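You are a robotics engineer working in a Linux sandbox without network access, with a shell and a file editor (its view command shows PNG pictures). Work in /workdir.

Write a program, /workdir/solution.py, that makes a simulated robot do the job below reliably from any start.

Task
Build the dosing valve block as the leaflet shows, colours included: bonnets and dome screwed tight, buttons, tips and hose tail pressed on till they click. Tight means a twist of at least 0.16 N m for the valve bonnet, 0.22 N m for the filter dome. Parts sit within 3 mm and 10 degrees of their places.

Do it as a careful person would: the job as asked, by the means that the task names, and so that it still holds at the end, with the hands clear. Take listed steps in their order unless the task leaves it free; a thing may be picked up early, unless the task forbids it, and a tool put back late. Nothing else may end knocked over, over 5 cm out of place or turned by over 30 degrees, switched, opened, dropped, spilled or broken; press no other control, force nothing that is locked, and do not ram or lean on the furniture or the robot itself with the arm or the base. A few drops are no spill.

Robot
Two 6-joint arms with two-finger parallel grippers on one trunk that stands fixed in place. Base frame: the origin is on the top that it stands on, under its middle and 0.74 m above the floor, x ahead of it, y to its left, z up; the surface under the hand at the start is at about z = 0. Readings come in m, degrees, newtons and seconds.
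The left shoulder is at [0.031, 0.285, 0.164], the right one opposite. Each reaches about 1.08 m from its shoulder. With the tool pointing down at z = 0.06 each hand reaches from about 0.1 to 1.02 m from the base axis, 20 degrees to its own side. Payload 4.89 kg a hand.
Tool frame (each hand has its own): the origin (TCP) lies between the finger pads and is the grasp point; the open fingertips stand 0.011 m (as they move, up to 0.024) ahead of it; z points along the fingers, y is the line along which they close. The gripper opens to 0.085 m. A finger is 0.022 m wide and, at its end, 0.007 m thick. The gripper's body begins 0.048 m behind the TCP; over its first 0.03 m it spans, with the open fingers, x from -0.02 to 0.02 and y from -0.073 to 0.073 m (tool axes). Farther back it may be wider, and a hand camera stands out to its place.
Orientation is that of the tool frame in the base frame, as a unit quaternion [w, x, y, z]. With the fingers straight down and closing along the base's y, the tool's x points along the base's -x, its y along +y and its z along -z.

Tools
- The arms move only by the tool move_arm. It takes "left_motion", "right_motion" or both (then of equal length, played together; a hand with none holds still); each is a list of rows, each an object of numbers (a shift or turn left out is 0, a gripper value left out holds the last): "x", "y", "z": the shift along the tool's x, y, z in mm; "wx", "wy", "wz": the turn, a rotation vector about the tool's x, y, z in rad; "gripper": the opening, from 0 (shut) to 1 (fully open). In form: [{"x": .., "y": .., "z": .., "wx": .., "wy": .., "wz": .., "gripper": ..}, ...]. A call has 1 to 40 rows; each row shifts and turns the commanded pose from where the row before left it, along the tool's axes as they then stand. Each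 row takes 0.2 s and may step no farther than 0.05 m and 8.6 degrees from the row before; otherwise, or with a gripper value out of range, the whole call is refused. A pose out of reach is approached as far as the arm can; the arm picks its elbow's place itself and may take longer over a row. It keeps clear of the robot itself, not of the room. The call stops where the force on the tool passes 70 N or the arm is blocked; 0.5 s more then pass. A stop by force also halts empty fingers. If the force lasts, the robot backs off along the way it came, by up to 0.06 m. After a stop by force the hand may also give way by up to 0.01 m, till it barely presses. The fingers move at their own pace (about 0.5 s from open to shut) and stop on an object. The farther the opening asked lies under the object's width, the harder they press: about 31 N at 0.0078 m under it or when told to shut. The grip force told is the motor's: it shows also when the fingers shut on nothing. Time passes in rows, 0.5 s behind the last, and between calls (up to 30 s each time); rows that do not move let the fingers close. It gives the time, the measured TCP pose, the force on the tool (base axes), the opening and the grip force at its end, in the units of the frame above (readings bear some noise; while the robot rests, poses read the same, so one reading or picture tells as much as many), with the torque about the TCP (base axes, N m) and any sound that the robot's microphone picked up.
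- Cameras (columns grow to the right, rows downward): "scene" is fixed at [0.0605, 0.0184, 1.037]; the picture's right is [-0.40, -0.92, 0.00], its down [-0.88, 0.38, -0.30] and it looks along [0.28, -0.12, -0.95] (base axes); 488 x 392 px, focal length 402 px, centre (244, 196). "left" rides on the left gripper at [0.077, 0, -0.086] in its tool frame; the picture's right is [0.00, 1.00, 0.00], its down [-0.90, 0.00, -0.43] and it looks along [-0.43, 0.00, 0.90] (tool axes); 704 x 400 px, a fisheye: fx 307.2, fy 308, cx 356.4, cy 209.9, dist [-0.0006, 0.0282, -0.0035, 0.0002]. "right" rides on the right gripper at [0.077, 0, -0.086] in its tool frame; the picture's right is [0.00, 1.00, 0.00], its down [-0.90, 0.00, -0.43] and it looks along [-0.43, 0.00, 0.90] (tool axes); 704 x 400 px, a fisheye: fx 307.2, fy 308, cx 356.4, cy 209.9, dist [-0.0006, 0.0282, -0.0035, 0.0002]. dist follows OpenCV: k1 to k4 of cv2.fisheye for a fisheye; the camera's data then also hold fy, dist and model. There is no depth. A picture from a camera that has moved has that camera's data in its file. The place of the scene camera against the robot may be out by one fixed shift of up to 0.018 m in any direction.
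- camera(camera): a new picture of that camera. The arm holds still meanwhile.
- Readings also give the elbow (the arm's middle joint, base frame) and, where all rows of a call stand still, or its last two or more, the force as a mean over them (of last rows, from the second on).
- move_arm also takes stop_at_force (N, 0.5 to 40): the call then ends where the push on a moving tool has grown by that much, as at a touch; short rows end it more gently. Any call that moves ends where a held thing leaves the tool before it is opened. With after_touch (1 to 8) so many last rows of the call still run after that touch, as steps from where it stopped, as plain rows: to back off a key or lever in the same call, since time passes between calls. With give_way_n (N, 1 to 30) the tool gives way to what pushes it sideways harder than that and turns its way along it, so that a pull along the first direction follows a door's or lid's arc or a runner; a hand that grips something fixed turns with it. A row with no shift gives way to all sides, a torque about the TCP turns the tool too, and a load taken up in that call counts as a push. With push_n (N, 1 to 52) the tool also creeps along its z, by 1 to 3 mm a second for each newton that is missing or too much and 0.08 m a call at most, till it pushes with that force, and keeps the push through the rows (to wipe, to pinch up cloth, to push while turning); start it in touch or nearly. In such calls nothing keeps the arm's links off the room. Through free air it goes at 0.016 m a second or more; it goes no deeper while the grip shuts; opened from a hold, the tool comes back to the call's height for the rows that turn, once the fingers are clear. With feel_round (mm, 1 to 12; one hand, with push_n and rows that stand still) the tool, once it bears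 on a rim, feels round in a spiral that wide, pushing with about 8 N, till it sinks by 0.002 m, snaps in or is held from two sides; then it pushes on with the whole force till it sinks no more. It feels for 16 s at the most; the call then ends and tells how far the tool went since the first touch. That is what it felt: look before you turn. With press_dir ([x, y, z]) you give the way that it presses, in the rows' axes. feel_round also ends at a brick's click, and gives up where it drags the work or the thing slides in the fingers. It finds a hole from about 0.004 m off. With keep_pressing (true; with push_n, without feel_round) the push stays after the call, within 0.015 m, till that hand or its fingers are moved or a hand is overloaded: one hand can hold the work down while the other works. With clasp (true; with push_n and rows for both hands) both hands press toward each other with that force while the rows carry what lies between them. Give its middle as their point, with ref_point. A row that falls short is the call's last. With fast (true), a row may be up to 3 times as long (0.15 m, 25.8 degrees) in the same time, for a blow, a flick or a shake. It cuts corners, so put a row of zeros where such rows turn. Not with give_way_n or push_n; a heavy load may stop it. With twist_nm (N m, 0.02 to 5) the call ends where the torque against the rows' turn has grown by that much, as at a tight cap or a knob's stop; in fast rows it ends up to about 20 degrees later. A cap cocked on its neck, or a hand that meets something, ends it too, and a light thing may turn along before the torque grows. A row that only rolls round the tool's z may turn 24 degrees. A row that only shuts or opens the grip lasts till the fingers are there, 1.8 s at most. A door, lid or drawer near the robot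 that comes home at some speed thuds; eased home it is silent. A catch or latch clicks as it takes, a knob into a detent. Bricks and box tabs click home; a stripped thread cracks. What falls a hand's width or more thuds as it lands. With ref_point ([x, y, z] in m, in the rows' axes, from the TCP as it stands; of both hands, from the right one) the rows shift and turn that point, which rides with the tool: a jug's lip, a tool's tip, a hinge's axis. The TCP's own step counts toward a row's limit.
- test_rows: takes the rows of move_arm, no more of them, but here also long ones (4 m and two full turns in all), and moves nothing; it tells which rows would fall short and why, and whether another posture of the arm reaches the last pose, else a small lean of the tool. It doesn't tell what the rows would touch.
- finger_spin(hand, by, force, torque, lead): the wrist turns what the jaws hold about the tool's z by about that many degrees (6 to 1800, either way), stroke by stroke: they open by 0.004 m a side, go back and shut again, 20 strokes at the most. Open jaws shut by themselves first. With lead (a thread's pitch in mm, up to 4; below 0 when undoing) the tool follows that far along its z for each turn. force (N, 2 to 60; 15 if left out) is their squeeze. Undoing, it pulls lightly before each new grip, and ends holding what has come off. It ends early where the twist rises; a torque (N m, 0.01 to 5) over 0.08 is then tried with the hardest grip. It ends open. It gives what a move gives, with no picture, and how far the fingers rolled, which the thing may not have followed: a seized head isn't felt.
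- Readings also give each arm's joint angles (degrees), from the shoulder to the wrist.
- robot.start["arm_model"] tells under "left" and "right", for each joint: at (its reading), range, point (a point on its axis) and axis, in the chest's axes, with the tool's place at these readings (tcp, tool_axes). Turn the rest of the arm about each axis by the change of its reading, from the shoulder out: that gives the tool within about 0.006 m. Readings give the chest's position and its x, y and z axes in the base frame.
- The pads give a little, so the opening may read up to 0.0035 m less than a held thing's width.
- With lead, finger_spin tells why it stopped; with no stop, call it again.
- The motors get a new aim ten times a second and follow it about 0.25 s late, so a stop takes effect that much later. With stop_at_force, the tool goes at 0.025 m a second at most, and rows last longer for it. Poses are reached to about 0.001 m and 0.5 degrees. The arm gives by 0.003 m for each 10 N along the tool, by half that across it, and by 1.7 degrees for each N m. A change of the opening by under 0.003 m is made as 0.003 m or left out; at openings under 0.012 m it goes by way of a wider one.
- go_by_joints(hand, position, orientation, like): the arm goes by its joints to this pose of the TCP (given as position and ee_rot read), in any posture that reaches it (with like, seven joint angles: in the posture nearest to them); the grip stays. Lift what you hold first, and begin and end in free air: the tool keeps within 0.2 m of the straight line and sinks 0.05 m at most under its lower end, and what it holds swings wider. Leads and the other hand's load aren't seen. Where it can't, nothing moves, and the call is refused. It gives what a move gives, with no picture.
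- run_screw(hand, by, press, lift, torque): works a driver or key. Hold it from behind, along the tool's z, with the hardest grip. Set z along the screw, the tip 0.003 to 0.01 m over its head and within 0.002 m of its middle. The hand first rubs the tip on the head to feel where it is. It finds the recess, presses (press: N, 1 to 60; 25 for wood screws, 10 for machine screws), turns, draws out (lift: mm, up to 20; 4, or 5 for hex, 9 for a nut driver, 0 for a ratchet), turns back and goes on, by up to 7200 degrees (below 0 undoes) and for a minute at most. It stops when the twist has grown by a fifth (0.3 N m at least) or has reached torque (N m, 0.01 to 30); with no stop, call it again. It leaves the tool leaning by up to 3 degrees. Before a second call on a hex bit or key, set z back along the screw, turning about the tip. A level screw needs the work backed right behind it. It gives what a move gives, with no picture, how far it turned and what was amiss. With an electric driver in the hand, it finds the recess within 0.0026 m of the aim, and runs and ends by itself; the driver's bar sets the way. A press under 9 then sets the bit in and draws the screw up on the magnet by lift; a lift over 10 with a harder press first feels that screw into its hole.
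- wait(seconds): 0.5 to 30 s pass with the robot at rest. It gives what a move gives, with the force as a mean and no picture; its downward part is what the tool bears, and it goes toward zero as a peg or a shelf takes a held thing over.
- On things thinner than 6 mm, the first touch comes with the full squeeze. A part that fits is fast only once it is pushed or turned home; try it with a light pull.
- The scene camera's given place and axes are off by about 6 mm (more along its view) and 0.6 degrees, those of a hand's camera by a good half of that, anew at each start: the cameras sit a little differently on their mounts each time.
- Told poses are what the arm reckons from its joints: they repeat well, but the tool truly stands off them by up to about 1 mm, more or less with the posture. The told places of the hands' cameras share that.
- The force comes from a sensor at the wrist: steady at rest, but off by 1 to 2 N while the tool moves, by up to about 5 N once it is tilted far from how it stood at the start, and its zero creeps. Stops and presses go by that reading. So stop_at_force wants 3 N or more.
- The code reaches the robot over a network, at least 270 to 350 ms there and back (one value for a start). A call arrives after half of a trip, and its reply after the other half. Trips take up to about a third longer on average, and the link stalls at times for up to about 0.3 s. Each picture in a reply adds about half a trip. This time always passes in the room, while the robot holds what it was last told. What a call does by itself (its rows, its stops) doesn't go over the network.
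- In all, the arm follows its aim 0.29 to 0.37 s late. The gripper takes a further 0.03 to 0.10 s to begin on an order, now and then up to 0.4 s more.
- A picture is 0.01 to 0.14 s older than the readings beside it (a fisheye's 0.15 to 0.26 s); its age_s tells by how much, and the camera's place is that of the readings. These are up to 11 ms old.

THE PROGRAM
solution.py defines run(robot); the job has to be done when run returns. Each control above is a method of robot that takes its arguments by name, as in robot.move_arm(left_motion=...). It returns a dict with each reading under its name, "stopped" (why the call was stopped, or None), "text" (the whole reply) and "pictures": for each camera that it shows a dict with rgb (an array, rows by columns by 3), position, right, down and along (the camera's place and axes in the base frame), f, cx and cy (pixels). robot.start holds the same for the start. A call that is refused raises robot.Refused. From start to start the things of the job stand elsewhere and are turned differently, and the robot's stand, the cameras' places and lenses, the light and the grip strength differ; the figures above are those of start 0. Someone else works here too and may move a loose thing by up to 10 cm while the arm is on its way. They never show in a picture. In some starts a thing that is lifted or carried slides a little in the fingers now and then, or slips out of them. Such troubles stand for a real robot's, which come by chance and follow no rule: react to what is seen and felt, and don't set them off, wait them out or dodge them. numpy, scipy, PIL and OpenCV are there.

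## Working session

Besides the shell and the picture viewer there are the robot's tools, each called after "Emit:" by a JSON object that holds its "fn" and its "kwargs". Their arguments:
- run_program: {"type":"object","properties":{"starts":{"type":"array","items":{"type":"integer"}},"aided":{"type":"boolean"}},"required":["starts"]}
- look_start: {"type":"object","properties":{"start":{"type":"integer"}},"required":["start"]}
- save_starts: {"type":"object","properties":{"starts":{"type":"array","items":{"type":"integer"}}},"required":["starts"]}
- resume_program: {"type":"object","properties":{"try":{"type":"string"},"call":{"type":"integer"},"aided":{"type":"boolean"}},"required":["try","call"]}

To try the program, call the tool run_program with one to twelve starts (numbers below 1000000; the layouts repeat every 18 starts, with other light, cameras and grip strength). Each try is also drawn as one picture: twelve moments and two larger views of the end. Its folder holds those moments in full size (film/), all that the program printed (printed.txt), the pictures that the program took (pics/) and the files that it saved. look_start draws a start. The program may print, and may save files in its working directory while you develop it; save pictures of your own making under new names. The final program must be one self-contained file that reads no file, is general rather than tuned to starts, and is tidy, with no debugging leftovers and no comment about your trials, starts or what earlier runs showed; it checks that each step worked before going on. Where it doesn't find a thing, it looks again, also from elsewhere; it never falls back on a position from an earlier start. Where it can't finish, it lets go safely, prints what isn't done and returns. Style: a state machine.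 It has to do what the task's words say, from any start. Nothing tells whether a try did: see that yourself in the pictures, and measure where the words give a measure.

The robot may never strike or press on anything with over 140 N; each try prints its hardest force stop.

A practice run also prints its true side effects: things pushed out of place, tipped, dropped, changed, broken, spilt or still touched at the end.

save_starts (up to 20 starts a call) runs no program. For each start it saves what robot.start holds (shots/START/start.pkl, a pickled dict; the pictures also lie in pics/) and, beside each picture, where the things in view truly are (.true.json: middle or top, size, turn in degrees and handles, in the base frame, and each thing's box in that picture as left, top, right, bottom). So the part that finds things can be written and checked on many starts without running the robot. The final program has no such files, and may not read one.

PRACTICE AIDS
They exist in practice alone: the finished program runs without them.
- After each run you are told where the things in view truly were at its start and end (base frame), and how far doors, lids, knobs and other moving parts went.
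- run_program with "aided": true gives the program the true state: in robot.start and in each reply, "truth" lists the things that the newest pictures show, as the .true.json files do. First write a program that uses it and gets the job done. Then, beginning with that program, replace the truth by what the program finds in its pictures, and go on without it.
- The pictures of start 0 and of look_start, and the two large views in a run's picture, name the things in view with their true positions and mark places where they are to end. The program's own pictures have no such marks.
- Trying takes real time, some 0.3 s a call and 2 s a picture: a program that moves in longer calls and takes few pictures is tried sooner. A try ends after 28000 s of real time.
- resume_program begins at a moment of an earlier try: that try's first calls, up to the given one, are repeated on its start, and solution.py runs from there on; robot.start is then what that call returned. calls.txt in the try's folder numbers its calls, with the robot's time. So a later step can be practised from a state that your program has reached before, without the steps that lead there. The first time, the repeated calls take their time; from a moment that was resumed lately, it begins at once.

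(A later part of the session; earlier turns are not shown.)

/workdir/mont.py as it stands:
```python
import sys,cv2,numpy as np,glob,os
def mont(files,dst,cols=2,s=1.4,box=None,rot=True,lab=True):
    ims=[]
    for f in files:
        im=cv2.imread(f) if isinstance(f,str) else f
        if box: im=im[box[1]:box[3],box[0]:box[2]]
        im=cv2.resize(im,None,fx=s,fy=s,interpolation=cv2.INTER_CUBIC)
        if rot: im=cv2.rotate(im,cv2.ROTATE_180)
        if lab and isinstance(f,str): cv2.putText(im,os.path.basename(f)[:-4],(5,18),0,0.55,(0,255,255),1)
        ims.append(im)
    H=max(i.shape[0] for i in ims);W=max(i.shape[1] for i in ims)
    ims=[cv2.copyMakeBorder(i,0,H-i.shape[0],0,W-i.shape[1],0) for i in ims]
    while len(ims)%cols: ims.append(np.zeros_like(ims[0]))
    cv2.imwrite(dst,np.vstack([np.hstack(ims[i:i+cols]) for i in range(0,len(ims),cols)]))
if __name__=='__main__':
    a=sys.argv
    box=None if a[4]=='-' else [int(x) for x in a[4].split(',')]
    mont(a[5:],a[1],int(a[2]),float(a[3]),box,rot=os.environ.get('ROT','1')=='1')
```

```bash
cd /workdir; ls runs; grep -h '^T[01]' runs/00[345]*/printed.txt; head -30 runs/003*/printed.txt | cut -c1-200
```

```text
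002_start0
003_start0
003_start11
003_start9
T0 1798278496.6785624
T1 1798278634.9556317
T0 1798278497.7733753
T1 1798278641.81247
T0 1798278495.3492436
T1 1798278649.728047
==> runs/003_start0/printed.txt <==
T0 1798278496.6785624
left n 7 err [ 0.1  0.3 -0.3] [ 0.23 -0.23  0.  ] None [] t 2.2 real 2.01 [-23.8, -33.5, 0.0, 120.1, 86.8, 89.7, -23.8]
right n 7 err [-0.9  0.9 -0.3] [0.23 0.   0.11] None [] t 4.6 real 2.39 [25.7, -0.1, 0.0, 112.1, 112.0, 90.2, 25.8]
[0.4195, -0.0995, 0.1998] [0.0, 0.0, 1.0, 0.0]
right n 2 err [ 0.4 -0.6  0.3] [0.   0.11 0.  ] None [] t 7.7 real 1.36 [25.4, 6.5, 0.0, 120.1, 126.5, 90.0, 25.4]
[0.4204, -0.1006, 0.1105] [0.0, 0.0, 1.0, 0.0]
right n 8 err [ 0.   0.9 -0.7] [0.36 0.07 0.25] None [] t 12.1 real 2.8 [30.1, 7.5, 0.0, 119.1, 126.7, 90.3, -29.7]
[0.4, -0.0691, 0.1093] [0.0, -0.498, 0.867, -0.002]
right n 8 err [ 0.1 -0.1 -0.7] [-0.07 -0.36 -0.1 ] None [] t 16.4 real 2.29 [29.7, 6.5, 0.0, 118.5, 125.0, 89.7, -90.4]
[0.4, -0.0701, 0.1194] [-0.001, 0.866, -0.499, -0.003]
right n 23 err [-0.8 27.8  5.6] [-0.13 -0.22 96.93] None [] t 21.4 real 3.24 [27.6, 4.7, 0.0, 121.1, 125.8, 90.2, -175.3]
[0.3991, -0.0921, 0.1156] [0.002, 0.98, 0.198, 0.0]
right n 5 err [-0.9 27.9 -4.4] [-0.2  -0.12 37.16] None [] t 25.0 real 1.92 [27.6, 4.7, 0.0, 121.1, 125.8, 90.2, -175.2]
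[0.3991, -0.0921, 0.1156] [0.002, 0.98, 0.198, 0.0]
right n 20 err [38.5  9.4  5.6] [ -0.16  -0.32 156.68] None [] t 28.6 real 2.09 [27.8, 4.8, 0.0, 121.1, 125.8, 90.2, -175.5]
[0.3985, -0.0906, 0.1156] [0.002, 0.979, 0.202, 0.001]
right n 20 err [-22.3  89.6  25.5] [  0.16  -0.64 156.68] None [] t 32.2 real 1.84 [28.0, 4.9, 0.0, 121.0, 125.6, 90.4, -175.3]
[0.3977, -0.0904, 0.1155] [0.004, 0.979, 0.202, -0.001]
right n 20 err [-22.3 -89.2  25.4] [ -0.16  -0.96 156.34] None [] t 35.3 real 1.47 [28.3, 5.0, 0.0, 121.0, 125.9, 90.7, -175.4]
[0.3979, -0.0892, 0.1155] [0.007, 0.979, 0.206, 0.002]
right n 20 err [-33.1 251.4  -4.7] [ -0.32  -1.12 156.23] None [] t 38.3 real 1.98 [28.4, 4.9, 0.0, 121.0, 126.0, 90.8, -175.4]
[0.3969, -0.0887, 0.1153] [0.007, 0.979, 0.206, 0.002]
right n 11 err [-33.  251.5  -4.7] [-0.72 -1.03 86.1 ] None [] t 41.3 real 1.17 [28.6, 5.1, 0.0, 120.7, 125.5, 91.1, -175.2]
[0.397, -0.0886, 0.1153] [0.01, 0.978, 0.206, 0.0]
right n 18 err [ 66.1 261.4  15.4] [ -0.26  -1.45 136.21] None [] t 44.3 real 1.34 [28.7, 5.1, 0.0, 120.7, 125.5, 91.1, -175.1]
[0.3962, -0.0887, 0.1154] [0.01, 0.978, 0.206, 0.0]
right n 20 err [134.9 112.1  35.5] [ -0.48  -2.07 155.61] None [] t 47.3 real 1.19 [29.0, 5.0, 0.0, 121.0, 125.9, 91.5, -175.3]
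[0.395, -0.0879, 0.1154] [0.013, 0.978, 0.21, 0.003]
right n 15 err [-0.2 -0.7 -0.1] [ 0.08 -0.08 -0.  ] None [] t 53.0 real 3.02 [23.3, -24.5, 0.0, 150.3, 126.0, 89.9, -66.7]
[0.23, -0.2006, 0.0799] [-0.001, 0.708, -0.706, 0.0]

==> runs/003_start11/printed.txt <==
T0 1798278497.7733753
left n 8 err [ 0.1  0.  -0.8] [ 0.11 -0.11  0.  ] None [] t 2.6 real 2.64 [-23.6, -33.4, 0.0, 120.1, 86.8, 89.9, -23.6]
right n 6 err [-0.8 -0.5  0.1] [ 0.11 -0.11  0.  ] None [] t 4.9 real 2.02 [25.6, -0.2, 0.0, 112.2, 112.0, 90.2, 25.6]
[0.4194, -0.1008, 0.2003] [0.001, 0.0, 1.0, 0.0]
right n 3 err [ 0.5  0.1 -0.2] [0.23 0.23 0.  ] None [] t 8.4 real 1.85 [25.5, 6.7, 0.0, 119.9, 126.3, 90.0, 25.5]
[0.4206, -0.0998, 0.11] [-0.002, 0.0, 1.0, -0.001]
right n 8 err [-0.1  0.4  0.2] [ 0.1   0.06 -0.1 ] None [] t 13.0 real 2.4 [30.0, 7.4, 0.0, 119.2, 126.6, 90.1, -30.1]
[0.3999, -0.0697, 0.1101] [0.0, -0.5, 0.866, -0.001]
right n 8 err [-0.2  0.1 -0.3] [ 0.1  -0.06 -0.25] None [] t 17.5 real 2.43 [29.9, 6.4, 0.0, 118.6, 125.1, 90.0, -90.2]
[0.3998, -0.0699, 0.1197] [-0.001, 0.866, -0.499, 0.0]
right n 23 err [-1.1 27.6  5.1] [6.000e-02 1.100e-01 9.716e+01] None [] t 22.7 real 3.0 [27.4, 4.7, 0.0, 121.3, 126.0, 89.9, -175.3]
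[0.3989, -0.0924, 0.1151] [-0.001, 0.98, 0.197, 0.0]
right n 5 err [-0.8 28.7 -4.9] [ 0.1   0.06 37.27] None [] t 26.5 real 1.75 [27.5, 4.8, 0.0, 121.2, 126.0, 89.9, -175.1]
[0.3992, -0.0913, 0.1151] [-0.001, 0.98, 0.197, 0.0]
right n 20 err [38.2  8.8  5.1] [  0.     0.16 156.82] None [] t 29.8 real 1.45 [27.6, 4.7, 0.0, 121.3, 126.0, 89.9, -175.6]
[0.3982, -0.0912, 0.1151] [-0.001, 0.98, 0.201, -0.001]
right n 20 err [-22.2  89.7  24.8] [  0.    -0.8  156.82] None [] t 33.0 real 1.56 [28.1, 4.9, 0.0, 121.0, 125.8, 90.5, -175.1]
[0.3978, -0.0903, 0.1148] [0.005, 0.98, 0.201, 0.0]
right n 20 err [-22.8 -89.1  25.1] [  0.    -0.8  156.34] None [] t 36.2 real 1.28 [28.3, 5.0, 0.0, 121.0, 125.8, 90.5, -175.4]
[0.3972, -0.0891, 0.1151] [0.005, 0.979, 0.205, 0.0]
right n 20 err [-32.8 250.9  -4.9] [  0.    -0.8  156.34] None [] t 39.5 real 1.68 [28.2, 5.0, 0.0, 121.0, 125.8, 90.5, -175.4]
[0.3972, -0.0891, 0.1151] [0.005, 0.979, 0.205, 0.0]
right n 11 err [-33.8 251.4  -4.9] [-0.36 -0.52 86.35] None [] t 42.6 real 1.22 [28.3, 4.9, 0.0, 121.1, 125.9, 90.5, -175.3]
[0.3962, -0.0886, 0.1151] [0.005, 0.979, 0.205, 0.0]
right n 18 err [ 66.1 261.6  15. ] [ -0.54  -1.39 135.76] None [] t 45.7 real 1.31 [28.7, 5.0, 0.0, 120.9, 125.8, 91.2, -175.4]
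[0.3961, -0.0885, 0.1151] [0.01, 0.978, 0.21, 0.002]
right n 20 err [134.6 112.   34.9] [ -0.32  -1.59 155.76] None [] t 49.0 real 1.37 [28.9, 4.9, 0.0, 121.1, 125.9, 91.2, -175.3]
[0.3946, -0.088, 0.1149] [0.01, 0.978, 0.21, 0.002]
right n 15 err [-0.4  0.1 -0.2] [0.   0.   0.16] None [] t 55.0 real 3.57 [23.5, -24.2, 0.0, 150.1, 125.9, 90.0, -66.4]
[0.2295, -0.2, 0.0797] [-0.001, -0.707, 0.707, -0.001]

==> runs/003_start9/printed.txt <==
T0 1798278495.3492436
left n 8 err [-0.2 -0.7 -0.2] [ 0.23 -0.23  0.  ] None [] t 2.5 real 2.0 [-23.6, -33.5, 0.0, 120.1, 86.7, 89.7, -23.6]
right n 4 err [-0.5  0.2 -0.4] [ 0.34  0.   -0.11] None [] t 4.3 real 1.66 [25.6, 0.0, 0.0, 112.1, 112.0, 90.2, 25.6]
[0.4197, -0.1001, 0.1996] [0.0, -0.001, 1.0, -0.001]
right n 2 err [0.5 0.1 0.2] [ 0.23  0.11 -0.11] None [] t 7.7 real 1.45 [25.5, 6.6, 0.0, 119.9, 126.4, 90.1, 25.5]
[0.4205, -0.0999, 0.1101] [0.0, -0.001, 1.0, -0.001]
right n 8 err [0.  0.3 0. ] [-0.18 -0.37  0.16] None [] t 12.3 real 2.59 [29.7, 7.2, 0.0, 119.4, 126.9, 89.6, -30.1]
[0.4, -0.0697, 0.1101] [0.002, -0.498, 0.867, 0.004]
right n 8 err [-0.2  0.4 -0.1] [-0.44  0.39 -0.1 ] None [] t 16.9 real 2.6 [30.1, 6.7, 0.0, 118.1, 124.3, 90.4, -90.0]
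[0.3999, -0.0695, 0.1199] [0.005, 0.866, -0.5, 0.0]
right n 23 err [ 0.3 -0.2  1. ] [-0.47 -0.13  0.  ] None [] t 24.4 real 5.01 [24.2, 2.5, 0.0, 124.6, 127.7, 90.1, 84.3]
[0.4003, -0.1203, 0.111] [0.003, 0.5, 0.866, 0.003]
right n 8 err [ 0.8 -0.4 -0.4] [ 0.06 -0.1   0.16] None [] t 29.0 real 2.35 [24.2, 1.9, 0.0, 123.4, 125.2, 90.0, 144.4]
[0.4007, -0.1204, 0.1196] [0.0, 0.866, 0.499, -0.002]
right n 16 err [-0.4  0.3  0.4] [ 0.    0.   -0.11] None [] t 35.1 real 4.02 [29.1, 0.6, 0.0, 126.5, 127.2, 90.0, 29.1]
[0.3596, -0.0997, 0.1105] [0.0, 0.0, 1.0, 0.001]
right n 3 err [-0.5 -0.5 -0.6] [-0.23  0.23 -0.11] None [] t 38.7 real 1.84 [15.4, 2.0, 0.0, 129.0, 130.8, 89.6, 15.3]
[0.4194, -0.1803, 0.0896] [-0.001, -0.001, 1.0, 0.002]
right n 5 err [ 0.3  0.5 -1.2] [ 0.34 -0.34  0.  ] None [] t 42.7 real 2.38 [35.6, 17.3, 0.0, 110.3, 127.7, 90.4, 35.5]
[0.4204, 0.0006, 0.0887] [0.004, -0.001, 1.0, -0.001]
right n 8 err [-0.5 -0.1  1.6] [ 0.    0.34 -0.11] None [] t 47.2 real 2.46 [-8.5, -9.5, 0.0, 133.4, 123.6, 90.1, -8.6]
[0.4296, -0.3403, 0.1216] [-0.004, -0.001, 1.0, -0.003]
right n 9 err [ 0.3 -0.1 -0.1] [0.13 0.19 0.05] None [] t 52.0 real 2.51 [-8.7, -9.3, 0.0, 133.7, 124.2, 89.9, 61.4]
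[0.4303, -0.3401, 0.1199] [-0.002, 0.574, 0.819, 0.0]
right n 7 err [ 0.1  0.9 -1.2] [ 0.03 -0.47  0.28] None [] t 56.4 real 2.59 [-14.0, -26.9, 0.0, 148.1, 121.7, 90.0, 6.3]
[0.3302, -0.3491, 0.0988] [0.003, 0.177, 0.984, -0.001]
right n 4 err [-1.3 -1.1  1.1] [-0.11  0.    0.  ] None [] t 60.2 real 1.93 [20.8, -20.2, 0.0, 148.0, 127.8, 89.9, 20.7]
[0.2589, -0.2006, 0.0811] [0.002, -0.003, 1.0, 0.002]
right n 12 err [-0.2  0.  -0.4] [-0.32 -0.16  0.16] None [] t 65.8 real 3.18 [23.1, -24.2, 0.0, 150.0, 125.6, 89.7, -66.7]
[0.23, -0.1999, 0.0796] [-0.001, -0.705, 0.709, 0.004]
```

```bash
cd /workdir; cat > geo.py <<'E'
import numpy as np, cv2, pickle, glob
from scipy.spatial.transform import Rotation as Rot
def q2R(q): return Rot.from_quat([q[1],q[2],q[3],q[0]]).as_matrix()
def rv(w): return cv2.Rodrigues(np.asarray(w,float))[0]
class Cam:
    def __init__(s,pic,delta=None):
        s.pic=pic; s.rgb=pic['rgb']
        R=np.array([pic['right'],pic['down'],pic['along']],float).T
        U,_,Vt=np.linalg.svd(R); s.R0=U@Vt; s.p0=np.array(pic['position'],float)
        s.f=np.array([pic['f'],pic.get('fy',pic['f'])]); s.c=np.array([pic['cx'],pic['cy']]); s.k=pic.get('dist')
        s.set(np.zeros(6) if delta is None else delta)
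    def set(s,d): s.p=s.p0+s.R0@d[:3]; s.R=s.R0@rv(d[3:])
    def proj(s,P):
        X=(np.asarray(P,float)-s.p)@s.R
        r=np.hypot(X[...,0],X[...,1])+1e-12; th=np.arctan2(r,X[...,2]); t2=th*th; k=s.k
        td=th*(1+t2*(k[0]+t2*(k[1]+t2*(k[2]+t2*k[3]))))
        return X[...,:2]*(td/r)[...,None]*s.f+s.c
    def ray(s,uv):
        m=(np.asarray(uv,float)-s.c)/s.f; td=np.linalg.norm(m,axis=-1)+1e-12; th=td.copy(); k=s.k
        for _ in range(8):
            t2=th*th; th=td/(1+t2*(k[0]+t2*(k[1]+t2*(k[2]+t2*k[3]))))
        return np.concatenate([m*(np.sin(th)/td)[...,None],np.cos(th)[...,None]],-1)@s.R.T
    def onz(s,uv,z):
        d=s.ray(uv); return s.p+d*((z-s.p[2])/d[...,2])[...,None]
def load(run):
    return [pickle.load(open(f,'rb')) for f in sorted(glob.glob(run+'/p0*.pkl'))]
def ortho(cam,z,x0,x1,y0,y1,res):
    xs=np.arange(x1,x0,-res); ys=np.arange(y1,y0,-res)
    P=np.stack(np.broadcast_arrays(xs[:,None],ys[None,:],z),-1)
    uv=cam.proj(P).astype(np.float32)
    return cv2.remap(cam.rgb,uv[...,0],uv[...,1],cv2.INTER_CUBIC)
E
python3 - <<'E'
from geo import *
from mont import mont
D=load('runs/003_start9')
for i in [0,1,5,16,20]:
    h,pic,r=D[i]; c=Cam(pic); R=q2R(r[h+'_ee_rot']); p=np.array(r[h+'_position'])
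    print(h,np.round(R.T@(c.p-p)*1000,2),np.round(R.T@c.R,4).tolist(),pic['f'],pic['fy'],pic['cx'],pic['cy'],pic['dist'],pic['rgb'].shape,r[h+'_finger_gap'])
mont([D[i][1]['rgb'][...,::-1].copy() for i in [2,4,5,6,7,8]],'v/a.png',2,1.3)
for s in range(18):
    d=pickle.load(open(f'shots/{s}/start.pkl','rb'))
    o=[]
    for h in ['left','right']:
        pic=d['pictures'][h]; c=Cam(pic); R=q2R(d[h+'_ee_rot']); p=np.array(d[h+'_position'])
        o+=[np.round(R.T@(c.p-p)*1000,1).tolist(),np.round((R.T@c.R)[:,2],3).tolist(),pic['f'],pic['cx'],pic['cy'],pic['rgb'].shape[:2]]
    print(s,*o,d['left_position'],d['right_position'],d['chest position'])
E
```

```text
right [ 76.1   -0.32 -86.4 ] [[-0.0011, -0.9033, -0.4291], [1.0, -0.0011, -0.0003], [-0.0002, -0.4291, 0.9033]] 307.2 308.0 356.4 209.9 [-0.0006  0.0282 -0.0035  0.0002] (400, 704, 3) 0.0852
right [ 7.62e+01 -2.00e-02 -8.62e+01] [[-0.0008, -0.9031, -0.4294], [1.0, -0.001, 0.0001], [-0.0005, -0.4294, 0.9031]] 307.2 308.0 356.4 209.9 [-0.0006  0.0282 -0.0035  0.0002] (400, 704, 3) 0.0852
right [ 76.88   0.17 -86.37] [[-0.0005, -0.9032, -0.4292], [1.0, -0.0004, -0.0004], [0.0002, -0.4292, 0.9032]] 307.2 308.0 356.4 209.9 [-0.0006  0.0282 -0.0035  0.0002] (400, 704, 3) 0.0252
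left [ 76.3  -1.3 -86. ] [[-0.0003, -0.9026, -0.4305], [1.0, -0.0002, -0.0002], [0.0001, -0.4305, 0.9026]] 307.2 308.0 356.4 209.9 [-0.0006  0.0282 -0.0035  0.0002] (400, 704, 3) 0.0852
left [ 76.43  -1.42 -86.75] [[-0.0002, -0.9027, -0.4302], [1.0, -0.0009, 0.0014], [-0.0016, -0.4302, 0.9027]] 307.2 308.0 356.4 209.9 [-0.0006  0.0282 -0.0035  0.0002] (400, 704, 3) 0.0852
0 [76.3, -0.9, -86.1] [-0.432, 0.0, 0.902] 307.2 356.4 209.9 (400, 704) [76.4, 0.2, -86.0] [-0.432, 0.0, 0.902] 307.2 356.4 209.9 (400, 704) [0.5312, 0.1805, 0.2988] [0.5436, -0.305, 0.3357] [-0.0001, 0.0001, 0.164]
1 [75.8, -0.5, -86.2] [-0.431, -0.0, 0.903] 307.2 356.4 209.9 (400, 704) [76.5, 0.1, -86.2] [-0.43, -0.001, 0.903] 307.2 356.4 209.9 (400, 704) [0.6751, 0.4128, 0.2925] [0.539, -0.1572, 0.3259] [-0.0002, -0.0001, 0.1641]
2 [76.4, 0.8, -86.3] [-0.429, 0.001, 0.903] 307.2 356.4 209.9 (400, 704) [76.9, 0.7, -86.3] [-0.429, 0.001, 0.903] 307.2 356.4 209.9 (400, 704) [0.652, 0.2459, 0.269] [0.5361, -0.1662, 0.3344] [-0.0001, -0.0001, 0.1639]
3 [78.0, 0.0, -86.0] [-0.43, 0.0, 0.903] 307.2 356.4 209.9 (400, 704) [76.9, -0.5, -86.2] [-0.43, -0.0, 0.903] 307.2 356.4 209.9 (400, 704) [0.5365, 0.1642, 0.3388] [0.5576, -0.2511, 0.3402] [0.0, -0.0002, 0.164]
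4 [77.0, -1.3, -86.3] [-0.431, -0.0, 0.902] 307.2 356.4 209.9 (400, 704) [76.3, -0.4, -86.4] [-0.43, 0.001, 0.903] 307.2 356.4 209.9 (400, 704) [0.5604, 0.4624, 0.2953] [0.5489, -0.1162, 0.2883] [-0.0, 0.0, 0.1641]
5 [77.7, -0.4, -86.2] [-0.431, -0.0, 0.903] 307.2 356.4 209.9 (400, 704) [77.0, -0.9, -86.1] [-0.431, -0.0, 0.902] 307.2 356.4 209.9 (400, 704) [0.5918, 0.1648, 0.3266] [0.4778, -0.2936, 0.3394] [0.0003, -0.0, 0.1641]
6 [76.5, -1.5, -86.4] [-0.431, -0.001, 0.902] 307.2 356.4 209.9 (400, 704) [76.5, -0.4, -86.1] [-0.432, -0.0, 0.902] 307.2 356.4 209.9 (400, 704) [0.5508, 0.1063, 0.2598] [0.548, -0.2794, 0.2974] [0.0, 0.0002, 0.164]
7 [76.5, 1.3, -86.5] [-0.431, 0.001, 0.903] 307.2 356.4 209.9 (400, 704) [77.2, 0.3, -86.3] [-0.429, 0.001, 0.903] 307.2 356.4 209.9 (400, 704) [0.6335, 0.2724, 0.2657] [0.6384, -0.357, 0.2857] [-0.0, 0.0002, 0.164]
8 [75.4, 0.5, -86.2] [-0.431, -0.0, 0.903] 307.2 356.4 209.9 (400, 704) [76.4, 0.7, -86.3] [-0.429, -0.001, 0.903] 307.2 356.4 209.9 (400, 704) [0.4505, 0.4648, 0.2947] [0.4739, -0.0176, 0.3516] [0.0001, 0.0001, 0.1641]
9 [76.3, -1.3, -86.2] [-0.431, -0.0, 0.903] 307.2 356.4 209.9 (400, 704) [76.5, -0.1, -86.4] [-0.43, -0.0, 0.903] 307.2 356.4 209.9 (400, 704) [0.6197, 0.1657, 0.2843] [0.5283, -0.1898, 0.2858] [0.0001, -0.0, 0.1641]
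10 [77.7, 1.1, -85.9] [-0.43, -0.002, 0.903] 307.2 356.4 209.9 (400, 704) [77.3, 0.0, -86.1] [-0.43, -0.001, 0.903] 307.2 356.4 209.9 (400, 704) [0.4977, 0.2582, 0.2896] [0.5434, -0.1385, 0.3193] [0.0, 0.0001, 0.1639]
11 [76.8, 1.0, -86.2] [-0.431, -0.0, 0.902] 307.2 356.4 209.9 (400, 704) [77.0, 0.1, -86.5] [-0.43, -0.001, 0.903] 307.2 356.4 209.9 (400, 704) [0.6148, 0.1827, 0.3028] [0.5071, -0.2413, 0.3597] [-0.0, 0.0, 0.164]
12 [76.7, 0.7, -86.4] [-0.431, -0.0, 0.902] 307.2 356.4 209.9 (400, 704) [77.3, 0.2, -86.0] [-0.432, 0.0, 0.902] 307.2 356.4 209.9 (400, 704) [0.4666, 0.0882, 0.3483] [0.5425, -0.3581, 0.3563] [-0.0002, -0.0, 0.164]
13 [78.2, -0.7, -86.2] [-0.43, 0.002, 0.903] 307.2 356.4 209.9 (400, 704) [76.7, -0.6, -86.3] [-0.43, 0.001, 0.903] 307.2 356.4 209.9 (400, 704) [0.6185, 0.2918, 0.2919] [0.605, -0.2878, 0.3596] [-0.0, 0.0, 0.164]
14 [77.6, -0.8, -86.4] [-0.429, 0.001, 0.903] 307.2 356.4 209.9 (400, 704) [76.8, -0.5, -86.4] [-0.429, 0.001, 0.903] 307.2 356.4 209.9 (400, 704) [0.5158, 0.2204, 0.3273] [0.6277, -0.2061, 0.2955] [-0.0001, 0.0001, 0.164]
15 [77.1, -1.2, -86.2] [-0.431, -0.001, 0.902] 307.2 356.4 209.9 (400, 704) [76.3, -0.3, -86.3] [-0.43, -0.003, 0.903] 307.2 356.4 209.9 (400, 704) [0.5648, 0.2893, 0.3676] [0.5137, -0.2255, 0.3683] [-0.0001, 0.0001, 0.164]
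16 [77.0, -1.1, -86.1] [-0.431, 0.001, 0.902] 307.2 356.4 209.9 (400, 704) [76.3, -0.2, -86.0] [-0.431, -0.0, 0.902] 307.2 356.4 209.9 (400, 704) [0.5226, 0.2047, 0.3607] [0.537, -0.275, 0.3071] [0.0, -0.0001, 0.1641]
17 [77.0, 0.7, -85.7] [-0.431, 0.0, 0.902] 307.2 356.4 209.9 (400, 704) [77.3, 0.3, -86.3] [-0.431, -0.0, 0.902] 307.2 356.4 209.9 (400, 704) [0.531, 0.3439, 0.3607] [0.4635, -0.1025, 0.3617] [0.0001, 0.0001, 0.164]
```

View /workdir/v/a.png

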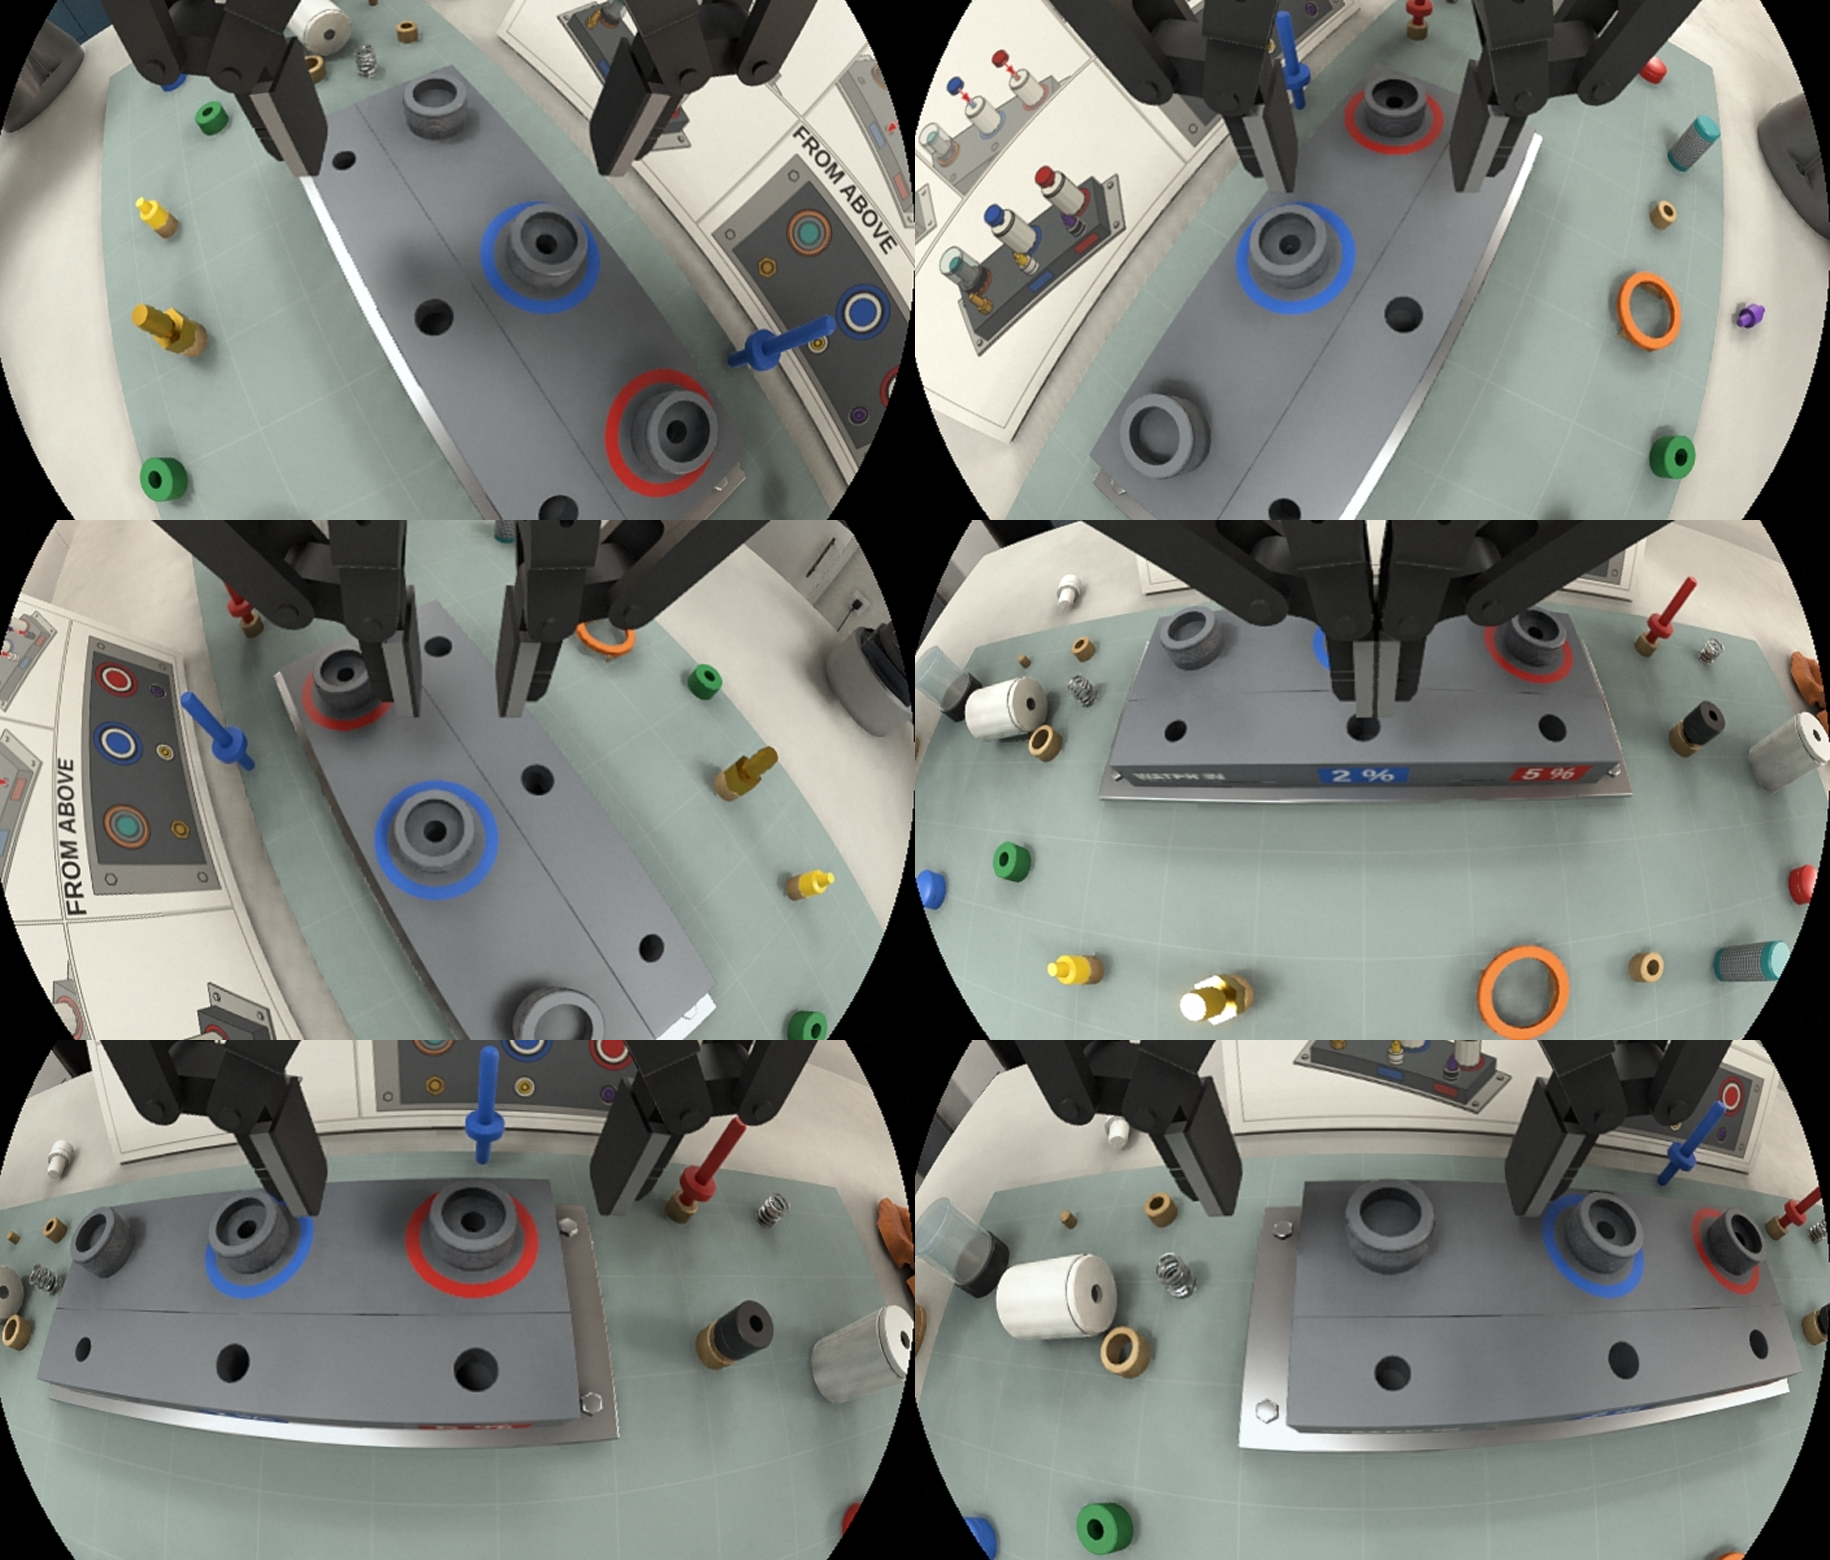

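```bash
cd /workdir; python3 - <<'E'
from geo import *
np.set_printoptions(suppress=True,linewidth=200)
for run in ['runs/003_start9','runs/003_start0']:
  D=load(run)
  for i,(h,pic,r) in enumerate(D):
    c=Cam(pic); R=q2R(r[h+'_ee_rot']); p=np.array(r[h+'_position'])
    Mn=np.array([[0,-0.9028,-0.43],[1,0,0],[0,-0.43,0.9028]])
    if run.endswith('0') and 5<=i<=12: continue
    print(i,h,np.round(R.T@(c.p-p)*1000,1),np.round((c.p-p-R@[0.077,0,-0.086])*1000,1),np.round(np.degrees(Rot.from_matrix(R.T@c.R@Mn.T).as_rotvec()),2),r[h+'_joint angles'],r[h+'_force'])
E
```

```text
0 right [ 76.1  -0.3 -86.4] [ 0.9 -0.3  0.4] [-0.01  0.06  0.06] [25.5, -0.1, 0.0, 112.1, 111.9, 90.1, 25.4] [-0.4, -0.4, -0.2]
1 right [ 76.2  -0.  -86.2] [ 0.8 -0.   0.2] [-0.03  0.04  0.05] [25.5, 6.6, 0.0, 120.0, 126.5, 90.1, 25.4] [0.0, -0.2, 0.4]
2 right [ 76.7  -0.5 -86.2] [ 0.6 -0.   0.2] [-0.01  0.    0.06] [29.7, 7.2, 0.0, 119.4, 126.9, 89.6, -30.0] [0.1, -0.5, -0.1]
3 right [ 77.5  -0.3 -86.3] [ 0.5 -0.3  0.3] [ 0.11 -0.    0.01] [30.1, 6.7, 0.0, 118.1, 124.4, 90.3, -89.9] [0.0, -0.1, -0.3]
4 right [ 76.5   0.3 -86. ] [ 0.5 -0.3 -0. ] [-0.06  0.05  0.  ] [24.2, 2.5, 0.0, 124.6, 127.7, 90.0, 84.2] [0.0, 0.4, 0.0]
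5 right [ 76.9   0.2 -86.4] [ 0.1 -0.2  0.4] [0.01 0.05 0.03] [24.2, 1.9, 0.0, 123.4, 125.2, 90.0, 144.3] [0.1, 0.0, -0.3]
6 right [ 76.5  -0.2 -86.1] [ 0.5 -0.2  0.1] [0.04 0.01 0.03] [29.1, 0.6, 0.0, 126.5, 127.1, 90.0, 29.1] [0.3, -0.4, 0.1]
7 right [ 76.4  -0.  -86.3] [ 0.6 -0.   0.3] [-0.01  0.    0.07] [15.5, 1.9, 0.0, 129.0, 130.9, 89.8, 15.4] [-0.2, 0.2, 0.2]
8 right [ 75.9  -0.2 -86.5] [ 1.1 -0.2  0.5] [-0.07  0.09  0.09] [35.5, 17.3, 0.0, 110.3, 127.9, 90.3, 35.5] [-0.7, -0.7, -0.2]
9 right [ 76.4  -0.2 -86.3] [ 0.6 -0.2  0.3] [-0.11 -0.    0.04] [-8.4, -9.4, 0.0, 133.3, 123.5, 90.3, -8.4] [-0.2, 0.2, -0.1]
10 right [ 76.3   0.2 -86.1] [ 0.4 -0.6  0. ] [-0.08  0.02 -0.09] [-8.7, -9.3, 0.0, 133.7, 124.2, 89.9, 61.3] [-0.3, -0.3, 0.1]
11 right [ 76.1  -0.1 -86.2] [ 0.8 -0.4  0.2] [-0.07 -0.06  0.03] [-13.9, -26.8, 0.0, 148.0, 121.6, 90.0, 6.5] [0.5, 0.1, 0.1]
12 right [ 76.3   0.  -85.9] [ 0.7  0.  -0.1] [-0.03  0.07  0.03] [20.8, -20.3, 0.0, 148.0, 128.0, 89.8, 20.5] [0.5, -1.0, 0.1]
13 right [ 77.1  -0.4 -86.1] [ 0.4 -0.1  0.1] [ 0.02 -0.03 -0.02] [23.1, -24.2, 0.0, 150.0, 125.6, 89.7, -66.6] [0.4, -0.2, 0.3]
14 right [ 76.1  -0.  -86.2] [ 0.9 -0.   0.2] [-0.09  0.03  0.07] [47.9, 7.5, 0.0, 124.8, 132.4, 90.2, 47.7] [0.0, -0.7, 0.2]
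15 right [ 77.   -0.7 -86.2] [ 0.5 -0.4  0.2] [-0.03 -0.07 -0.01] [51.7, 4.3, 0.0, 126.4, 130.6, 90.0, -8.1] [-0.2, -0.2, -0.1]
16 left [ 76.3  -1.3 -86. ] [ 0.7 -1.3  0. ] [ 0.01 -0.03  0.02] [19.5, 1.2, 0.0, 124.2, 125.4, 90.0, 19.5] [-0.4, 0.1, 0.2]
17 left [ 75.6  -0.3 -86.1] [ 0.2 -1.4  0.1] [-0.08 -0.05 -0.  ] [19.5, 1.4, 0.0, 124.0, 125.4, 89.9, -50.6] [-0.2, 0.4, -0.2]
18 left [ 77.8  -1.2 -86.1] [ 0.8 -1.2  0.1] [-0.05 -0.02 -0.06] [10.1, -4.2, 0.0, 129.5, 125.4, 90.0, 80.2] [0.6, -0.8, -0.2]
19 left [ 76.7  -1.3 -85.9] [ 0.3 -1.3 -0.1] [-0.09 -0.02  0.03] [25.0, -10.1, 0.0, 139.8, 129.9, 90.0, 25.1] [0.5, -0.5, -0.3]
20 left [ 76.4  -1.4 -86.8] [ 0.6 -1.4  0.8] [-0.09 -0.01  0.01] [43.2, 25.0, 0.0, 95.4, 120.6, 90.0, 43.3] [0.3, 0.0, -0.3]
21 left [ 77.6  -1.  -86.6] [ 0.5 -1.1  0.6] [-0.02 -0.04 -0.04] [42.3, 20.8, 0.0, 101.4, 122.0, 90.1, 101.9] [0.4, -0.6, 0.1]
22 left [ 75.6   0.3 -86.3] [ 0.3 -1.4  0.3] [0.03 0.05 0.04] [45.6, 25.6, 0.0, 94.2, 119.8, 89.9, -44.0] [-0.1, 0.0, 0.1]
0 right [ 76.4   0.1 -86.1] [0.6 0.1 0.1] [-0.06 -0.11  0.13] [25.6, -0.1, 0.0, 112.2, 112.0, 90.0, 25.6] [0.2, 0.1, -0.2]
1 right [ 76.4   0.1 -86.4] [0.6 0.1 0.4] [-0.07 -0.11  0.14] [25.4, 6.5, 0.0, 120.2, 126.6, 90.0, 25.4] [-0.3, 0.0, 0.4]
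2 right [ 76.5  -0.2 -86.1] [0.5 0.3 0.1] [ 0.09 -0.14  0.18] [30.1, 7.5, 0.0, 119.1, 126.7, 90.2, -29.6] [0.3, -0.7, 0.4]
3 right [ 76.8  -0.6 -86.3] [0.4 0.4 0.3] [0.17 0.04 0.07] [29.7, 6.5, 0.0, 118.5, 125.0, 89.7, -90.4] [0.5, -0.3, 0.4]
4 right [ 77.2   0.  -86.3] [0.2 0.1 0.3] [0.05 0.11 0.08] [27.6, 4.7, 0.0, 121.1, 125.8, 90.2, -175.2] [0.0, 0.0, 0.1]
13 right [ 76.8  -0.9 -86.3] [0.9 0.2 0.3] [ 0.09 -0.04  0.07] [23.3, -24.3, 0.0, 150.2, 125.9, 90.0, -66.8] [0.3, 0.7, -0.3]
14 right [ 76.2  -0.1 -85.9] [ 0.8 -0.1 -0.1] [-0.05 -0.15  0.01] [47.7, 7.5, 0.0, 124.8, 132.2, 89.8, 47.8] [0.1, -0.1, 0.0]
15 right [ 76.7  -0.7 -86.2] [ 0.7 -0.1  0.2] [ 0.   -0.09  0.09] [51.8, 4.2, 0.0, 126.4, 130.8, 90.0, -8.1] [0.6, -0.4, 0.4]
16 left [ 76.2  -1.1 -86.1] [ 0.8 -1.1  0.1] [-0.06 -0.15  0.09] [19.6, 1.2, 0.0, 124.2, 125.4, 90.0, 19.6] [-0.6, 0.1, 0.6]
17 left [ 75.9   0.4 -86.2] [ 0.8 -0.9  0.2] [-0.04 -0.03  0.11] [19.5, 1.4, 0.0, 124.0, 125.4, 89.9, -50.3] [-0.6, -0.3, 0.4]
18 left [ 77.7  -1.1 -86. ] [ 0.7 -1.1  0. ] [ 0.06 -0.24  0.09] [10.0, -4.1, 0.0, 129.4, 125.5, 89.8, 79.8] [0.0, -0.5, 0.5]
19 left [ 76.3  -1.1 -86.5] [ 0.7 -1.1  0.4] [-0.03 -0.17  0.13] [25.3, -9.8, 0.0, 139.5, 129.4, 90.4, 25.3] [0.0, -0.2, 0.7]
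20 left [ 75.9  -0.9 -86.2] [ 1.1 -0.9  0.2] [-0.08 -0.08  0.14] [43.1, 24.8, 0.0, 95.2, 120.0, 89.8, 43.2] [-0.5, 0.0, 0.4]
21 left [ 77.2  -1.2 -86. ] [ 1.  -0.8 -0. ] [-0.   -0.12  0.1 ] [42.3, 20.7, 0.0, 101.7, 122.5, 90.2, 102.1] [-0.7, -0.1, 0.1]
22 left [ 75.8   0.6 -86.1] [ 0.6 -1.2  0.1] [-0.1   0.03  0.03] [45.7, 25.6, 0.0, 94.2, 119.9, 90.0, -44.4] [-0.1, 0.6, 0.8]
```

```bash
cd /workdir; cat > fit0.py <<'E'
from geo import *
from scipy.ndimage import map_coordinates
from scipy.optimize import least_squares
np.set_printoptions(suppress=True,linewidth=200,precision=2)
Mn=np.array([[0,-0.9028,-0.43],[1,0,0],[0,-0.43,0.9028]]); U,_,Vt=np.linalg.svd(Mn); Mn=U@Vt
def mk(D,idx):
    out=[]
    for i in idx:
        h,pic,r=D[i]; c=Cam(pic); c.Rt=c.R0@Mn.T; c.pt=np.array(r[h+'_position']); c.p0=c.pt+c.Rt@[0.077,0,-0.086]; c.set(np.zeros(6)); c.gap=r[h+'_finger_gap']
        c.img=cv2.GaussianBlur(pic['rgb'].astype(np.float32),(0,0),0.7); out.append(c)
    return out
def search(c,uv,n,K):
    s=np.arange(-K-1,K+1.01,0.5)
    pts=(uv[:,None]+s[None,:,None]*n[:,None]).astype(np.float32)
    v=cv2.remap(c.img,pts[...,0],pts[...,1],cv2.INTER_LINEAR)
    g=np.linalg.norm(v[:,2:]-v[:,:-2],axis=-1); s=s[1:-1]
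    gw=g*np.exp(-0.5*(s/(K*0.8))**2)
    pk=(g[:,1:-1]>=g[:,:-2])&(g[:,1:-1]>g[:,2:])
    j=np.argmax(gw[:,1:-1]*pk,1)+1; i=np.arange(len(uv))
    a,b,d=g[i,j-1],g[i,j],g[i,j+1]
    off=s[j]+0.5*np.clip(0.5*(a-d)/(a-2*b+d-1e-9),-1,1)
    ok=pk[i,j-1]&(b>4)&(uv[:,0]>5)&(uv[:,0]<698)&(uv[:,1]>5)&(uv[:,1]<394)
    return off,ok,b
def circ(c,r,n=40):
    a=np.linspace(0,2*np.pi,n,endpoint=False)
    return np.array(c)+r*np.stack([np.cos(a),np.sin(a),0*a],1),np.stack([-np.sin(a),np.cos(a),0*a],1)
def fit(cams,model,x0,Ks=(8,6,4,3,2,2),prior=None,show=None,delta=None,fs=0.5):
    x=np.array(x0,float)
    def setc(x):
        for c in cams: c.set(x[:6]*[1e-3,1e-3,1e-3,.01745,.01745,.01745] if delta is None else delta)
    for K in Ks:
        setc(x); obs=[]
        for c in cams:
            P,T,vis=model(x,c,True); uv=c.proj(P); t=c.proj(P+T*1e-4)-uv; t/=np.linalg.norm(t,axis=1)[:,None]+1e-12; n=t[:,::-1]*[1,-1]
            off,ok,b=search(c,uv,n,K); ok&=vis&~fingers(c,P)
            obs.append((uv+off[:,None]*n,n,ok))
        def res(x):
            setc(x); o=[]
            for c,(q,n,ok) in zip(cams,obs):
                P,T,_=model(x,c,False); o.append(((c.proj(P[ok])-q[ok])*n[ok]).sum(1))
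            if prior is not None: o.append((x-x0)*prior)
            return np.concatenate(o)
        r=least_squares(res,x,loss='cauchy',f_scale=max(fs,K/6),x_scale='jac'); x=r.x
    setc(x); f=res(x); print('n',len(f),'med',np.median(abs(f)),'inl',np.mean(abs(f)<0.7))
    return x,obs
def fingers(c,P):
    o=c.Rt.T@(c.p-c.pt); d=(P-c.pt)@c.Rt-o; hit=np.zeros(len(P),bool)
    g=c.gap/2; tip=0.011+0.013*np.sqrt(max(0,1-(c.gap/0.0852)**2))
    for sg in(1,-1):
        for lo,hi in[([-.014,g-.003,-.06],[.014,g+.016,tip+.003]),([-.022,-.003,-.12],[.022,g+.04,tip-.032 if 0 else -.018])]:
            dd=d*[1,sg,1]; oo=o*[1,sg,1]
            with np.errstate(all='ignore'):
                t1=(np.array(lo)-oo)/dd; t2=(np.array(hi)-oo)/dd
            hit|=(np.minimum(t1,t2).max(1)<np.minimum(np.maximum(t1,t2).min(1),1))
    return hit
def draw(cams,model,x,dst,s=2,cols=2,box=None):
    from mont import mont
    ims=[]
    for c in cams:
        im=cv2.resize(c.rgb[...,::-1],None,fx=s,fy=s,interpolation=cv2.INTER_CUBIC)
        P,T,vis=model(x,c,True); vis=vis&~fingers(c,P)
        uv=(c.proj(P[vis])+.5)*s-.5
        for u in uv: cv2.circle(im,tuple(np.round(u).astype(int)),0 if s<3 else 1,(0,255,255),-1)
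        if box:
            m=np.median(uv,0).astype(int); im=cv2.copyMakeBorder(im,box,box,box,box,0)[m[1]:m[1]+2*box,m[0]:m[0]+2*box]
        ims.append(im)
    mont(ims,dst,cols,1)
E
cat > t1.py <<'E'
from fit0 import *
D=load('runs/003_start9'); cams=mk(D,[1,2,4,5])
# hand-picked pixels (montage -> picture)
def px(x,y,ox,oy,s=1.3): return np.array([703-(x-ox)/s,399-(y-oy)/s])
def tri(obs):
    A=np.zeros((3,3));b=np.zeros(3)
    for c,uv in obs:
        d=c.ray(uv);M=np.eye(3)-np.outer(d,d);A+=M;b+=M@c.p
    return np.linalg.solve(A,b)*1000
c2,c4,c5,c6,c7,c8=mk(D,[2,4,5,6,7,8])
print('mid hole',tri([(c2,px(434,317,0,0)),(c4,px(1403,315,915,0)),(c5,px(537,779,0,520)),(c7,px(232,1363,0,1040))]))
print('left hole',tri([(c2,px(343,159,0,0)),(c5,px(651,947,0,520)),(c8,px(1392,1373,915,1040))]))
print('right hole',tri([(c5,px(438,646,0,520)),(c6,px(1552,727,915,520)),(c7,px(475,1369,0,1040))]))
print('mid boss',tri([(c2,px(549,238,0,0)),(c4,px(1287,238,915,0)),(c5,px(434,829,0,520))]))
print('left boss',tri([(c2,px(435,94,0,0)),(c4,px(1157,433,915,0)),(c8,px(1389,1215,915,1040))]))
print('right boss',tri([(c2,px(678,428,0,0)),(c4,px(1395,94,915,0)),(c7,px(472,1212,0,1040))]))
E
python3 t1.py
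```

```text
mid hole [372.76 -96.92  44.73]
left hole [373.43  -7.89  48.93]
right hole [ 372.62 -186.61   46.95]
mid boss [424.17 -96.    62.13]
left boss [424.76  -7.92  61.95]
right boss [ 424.48 -185.74   62.56]
```

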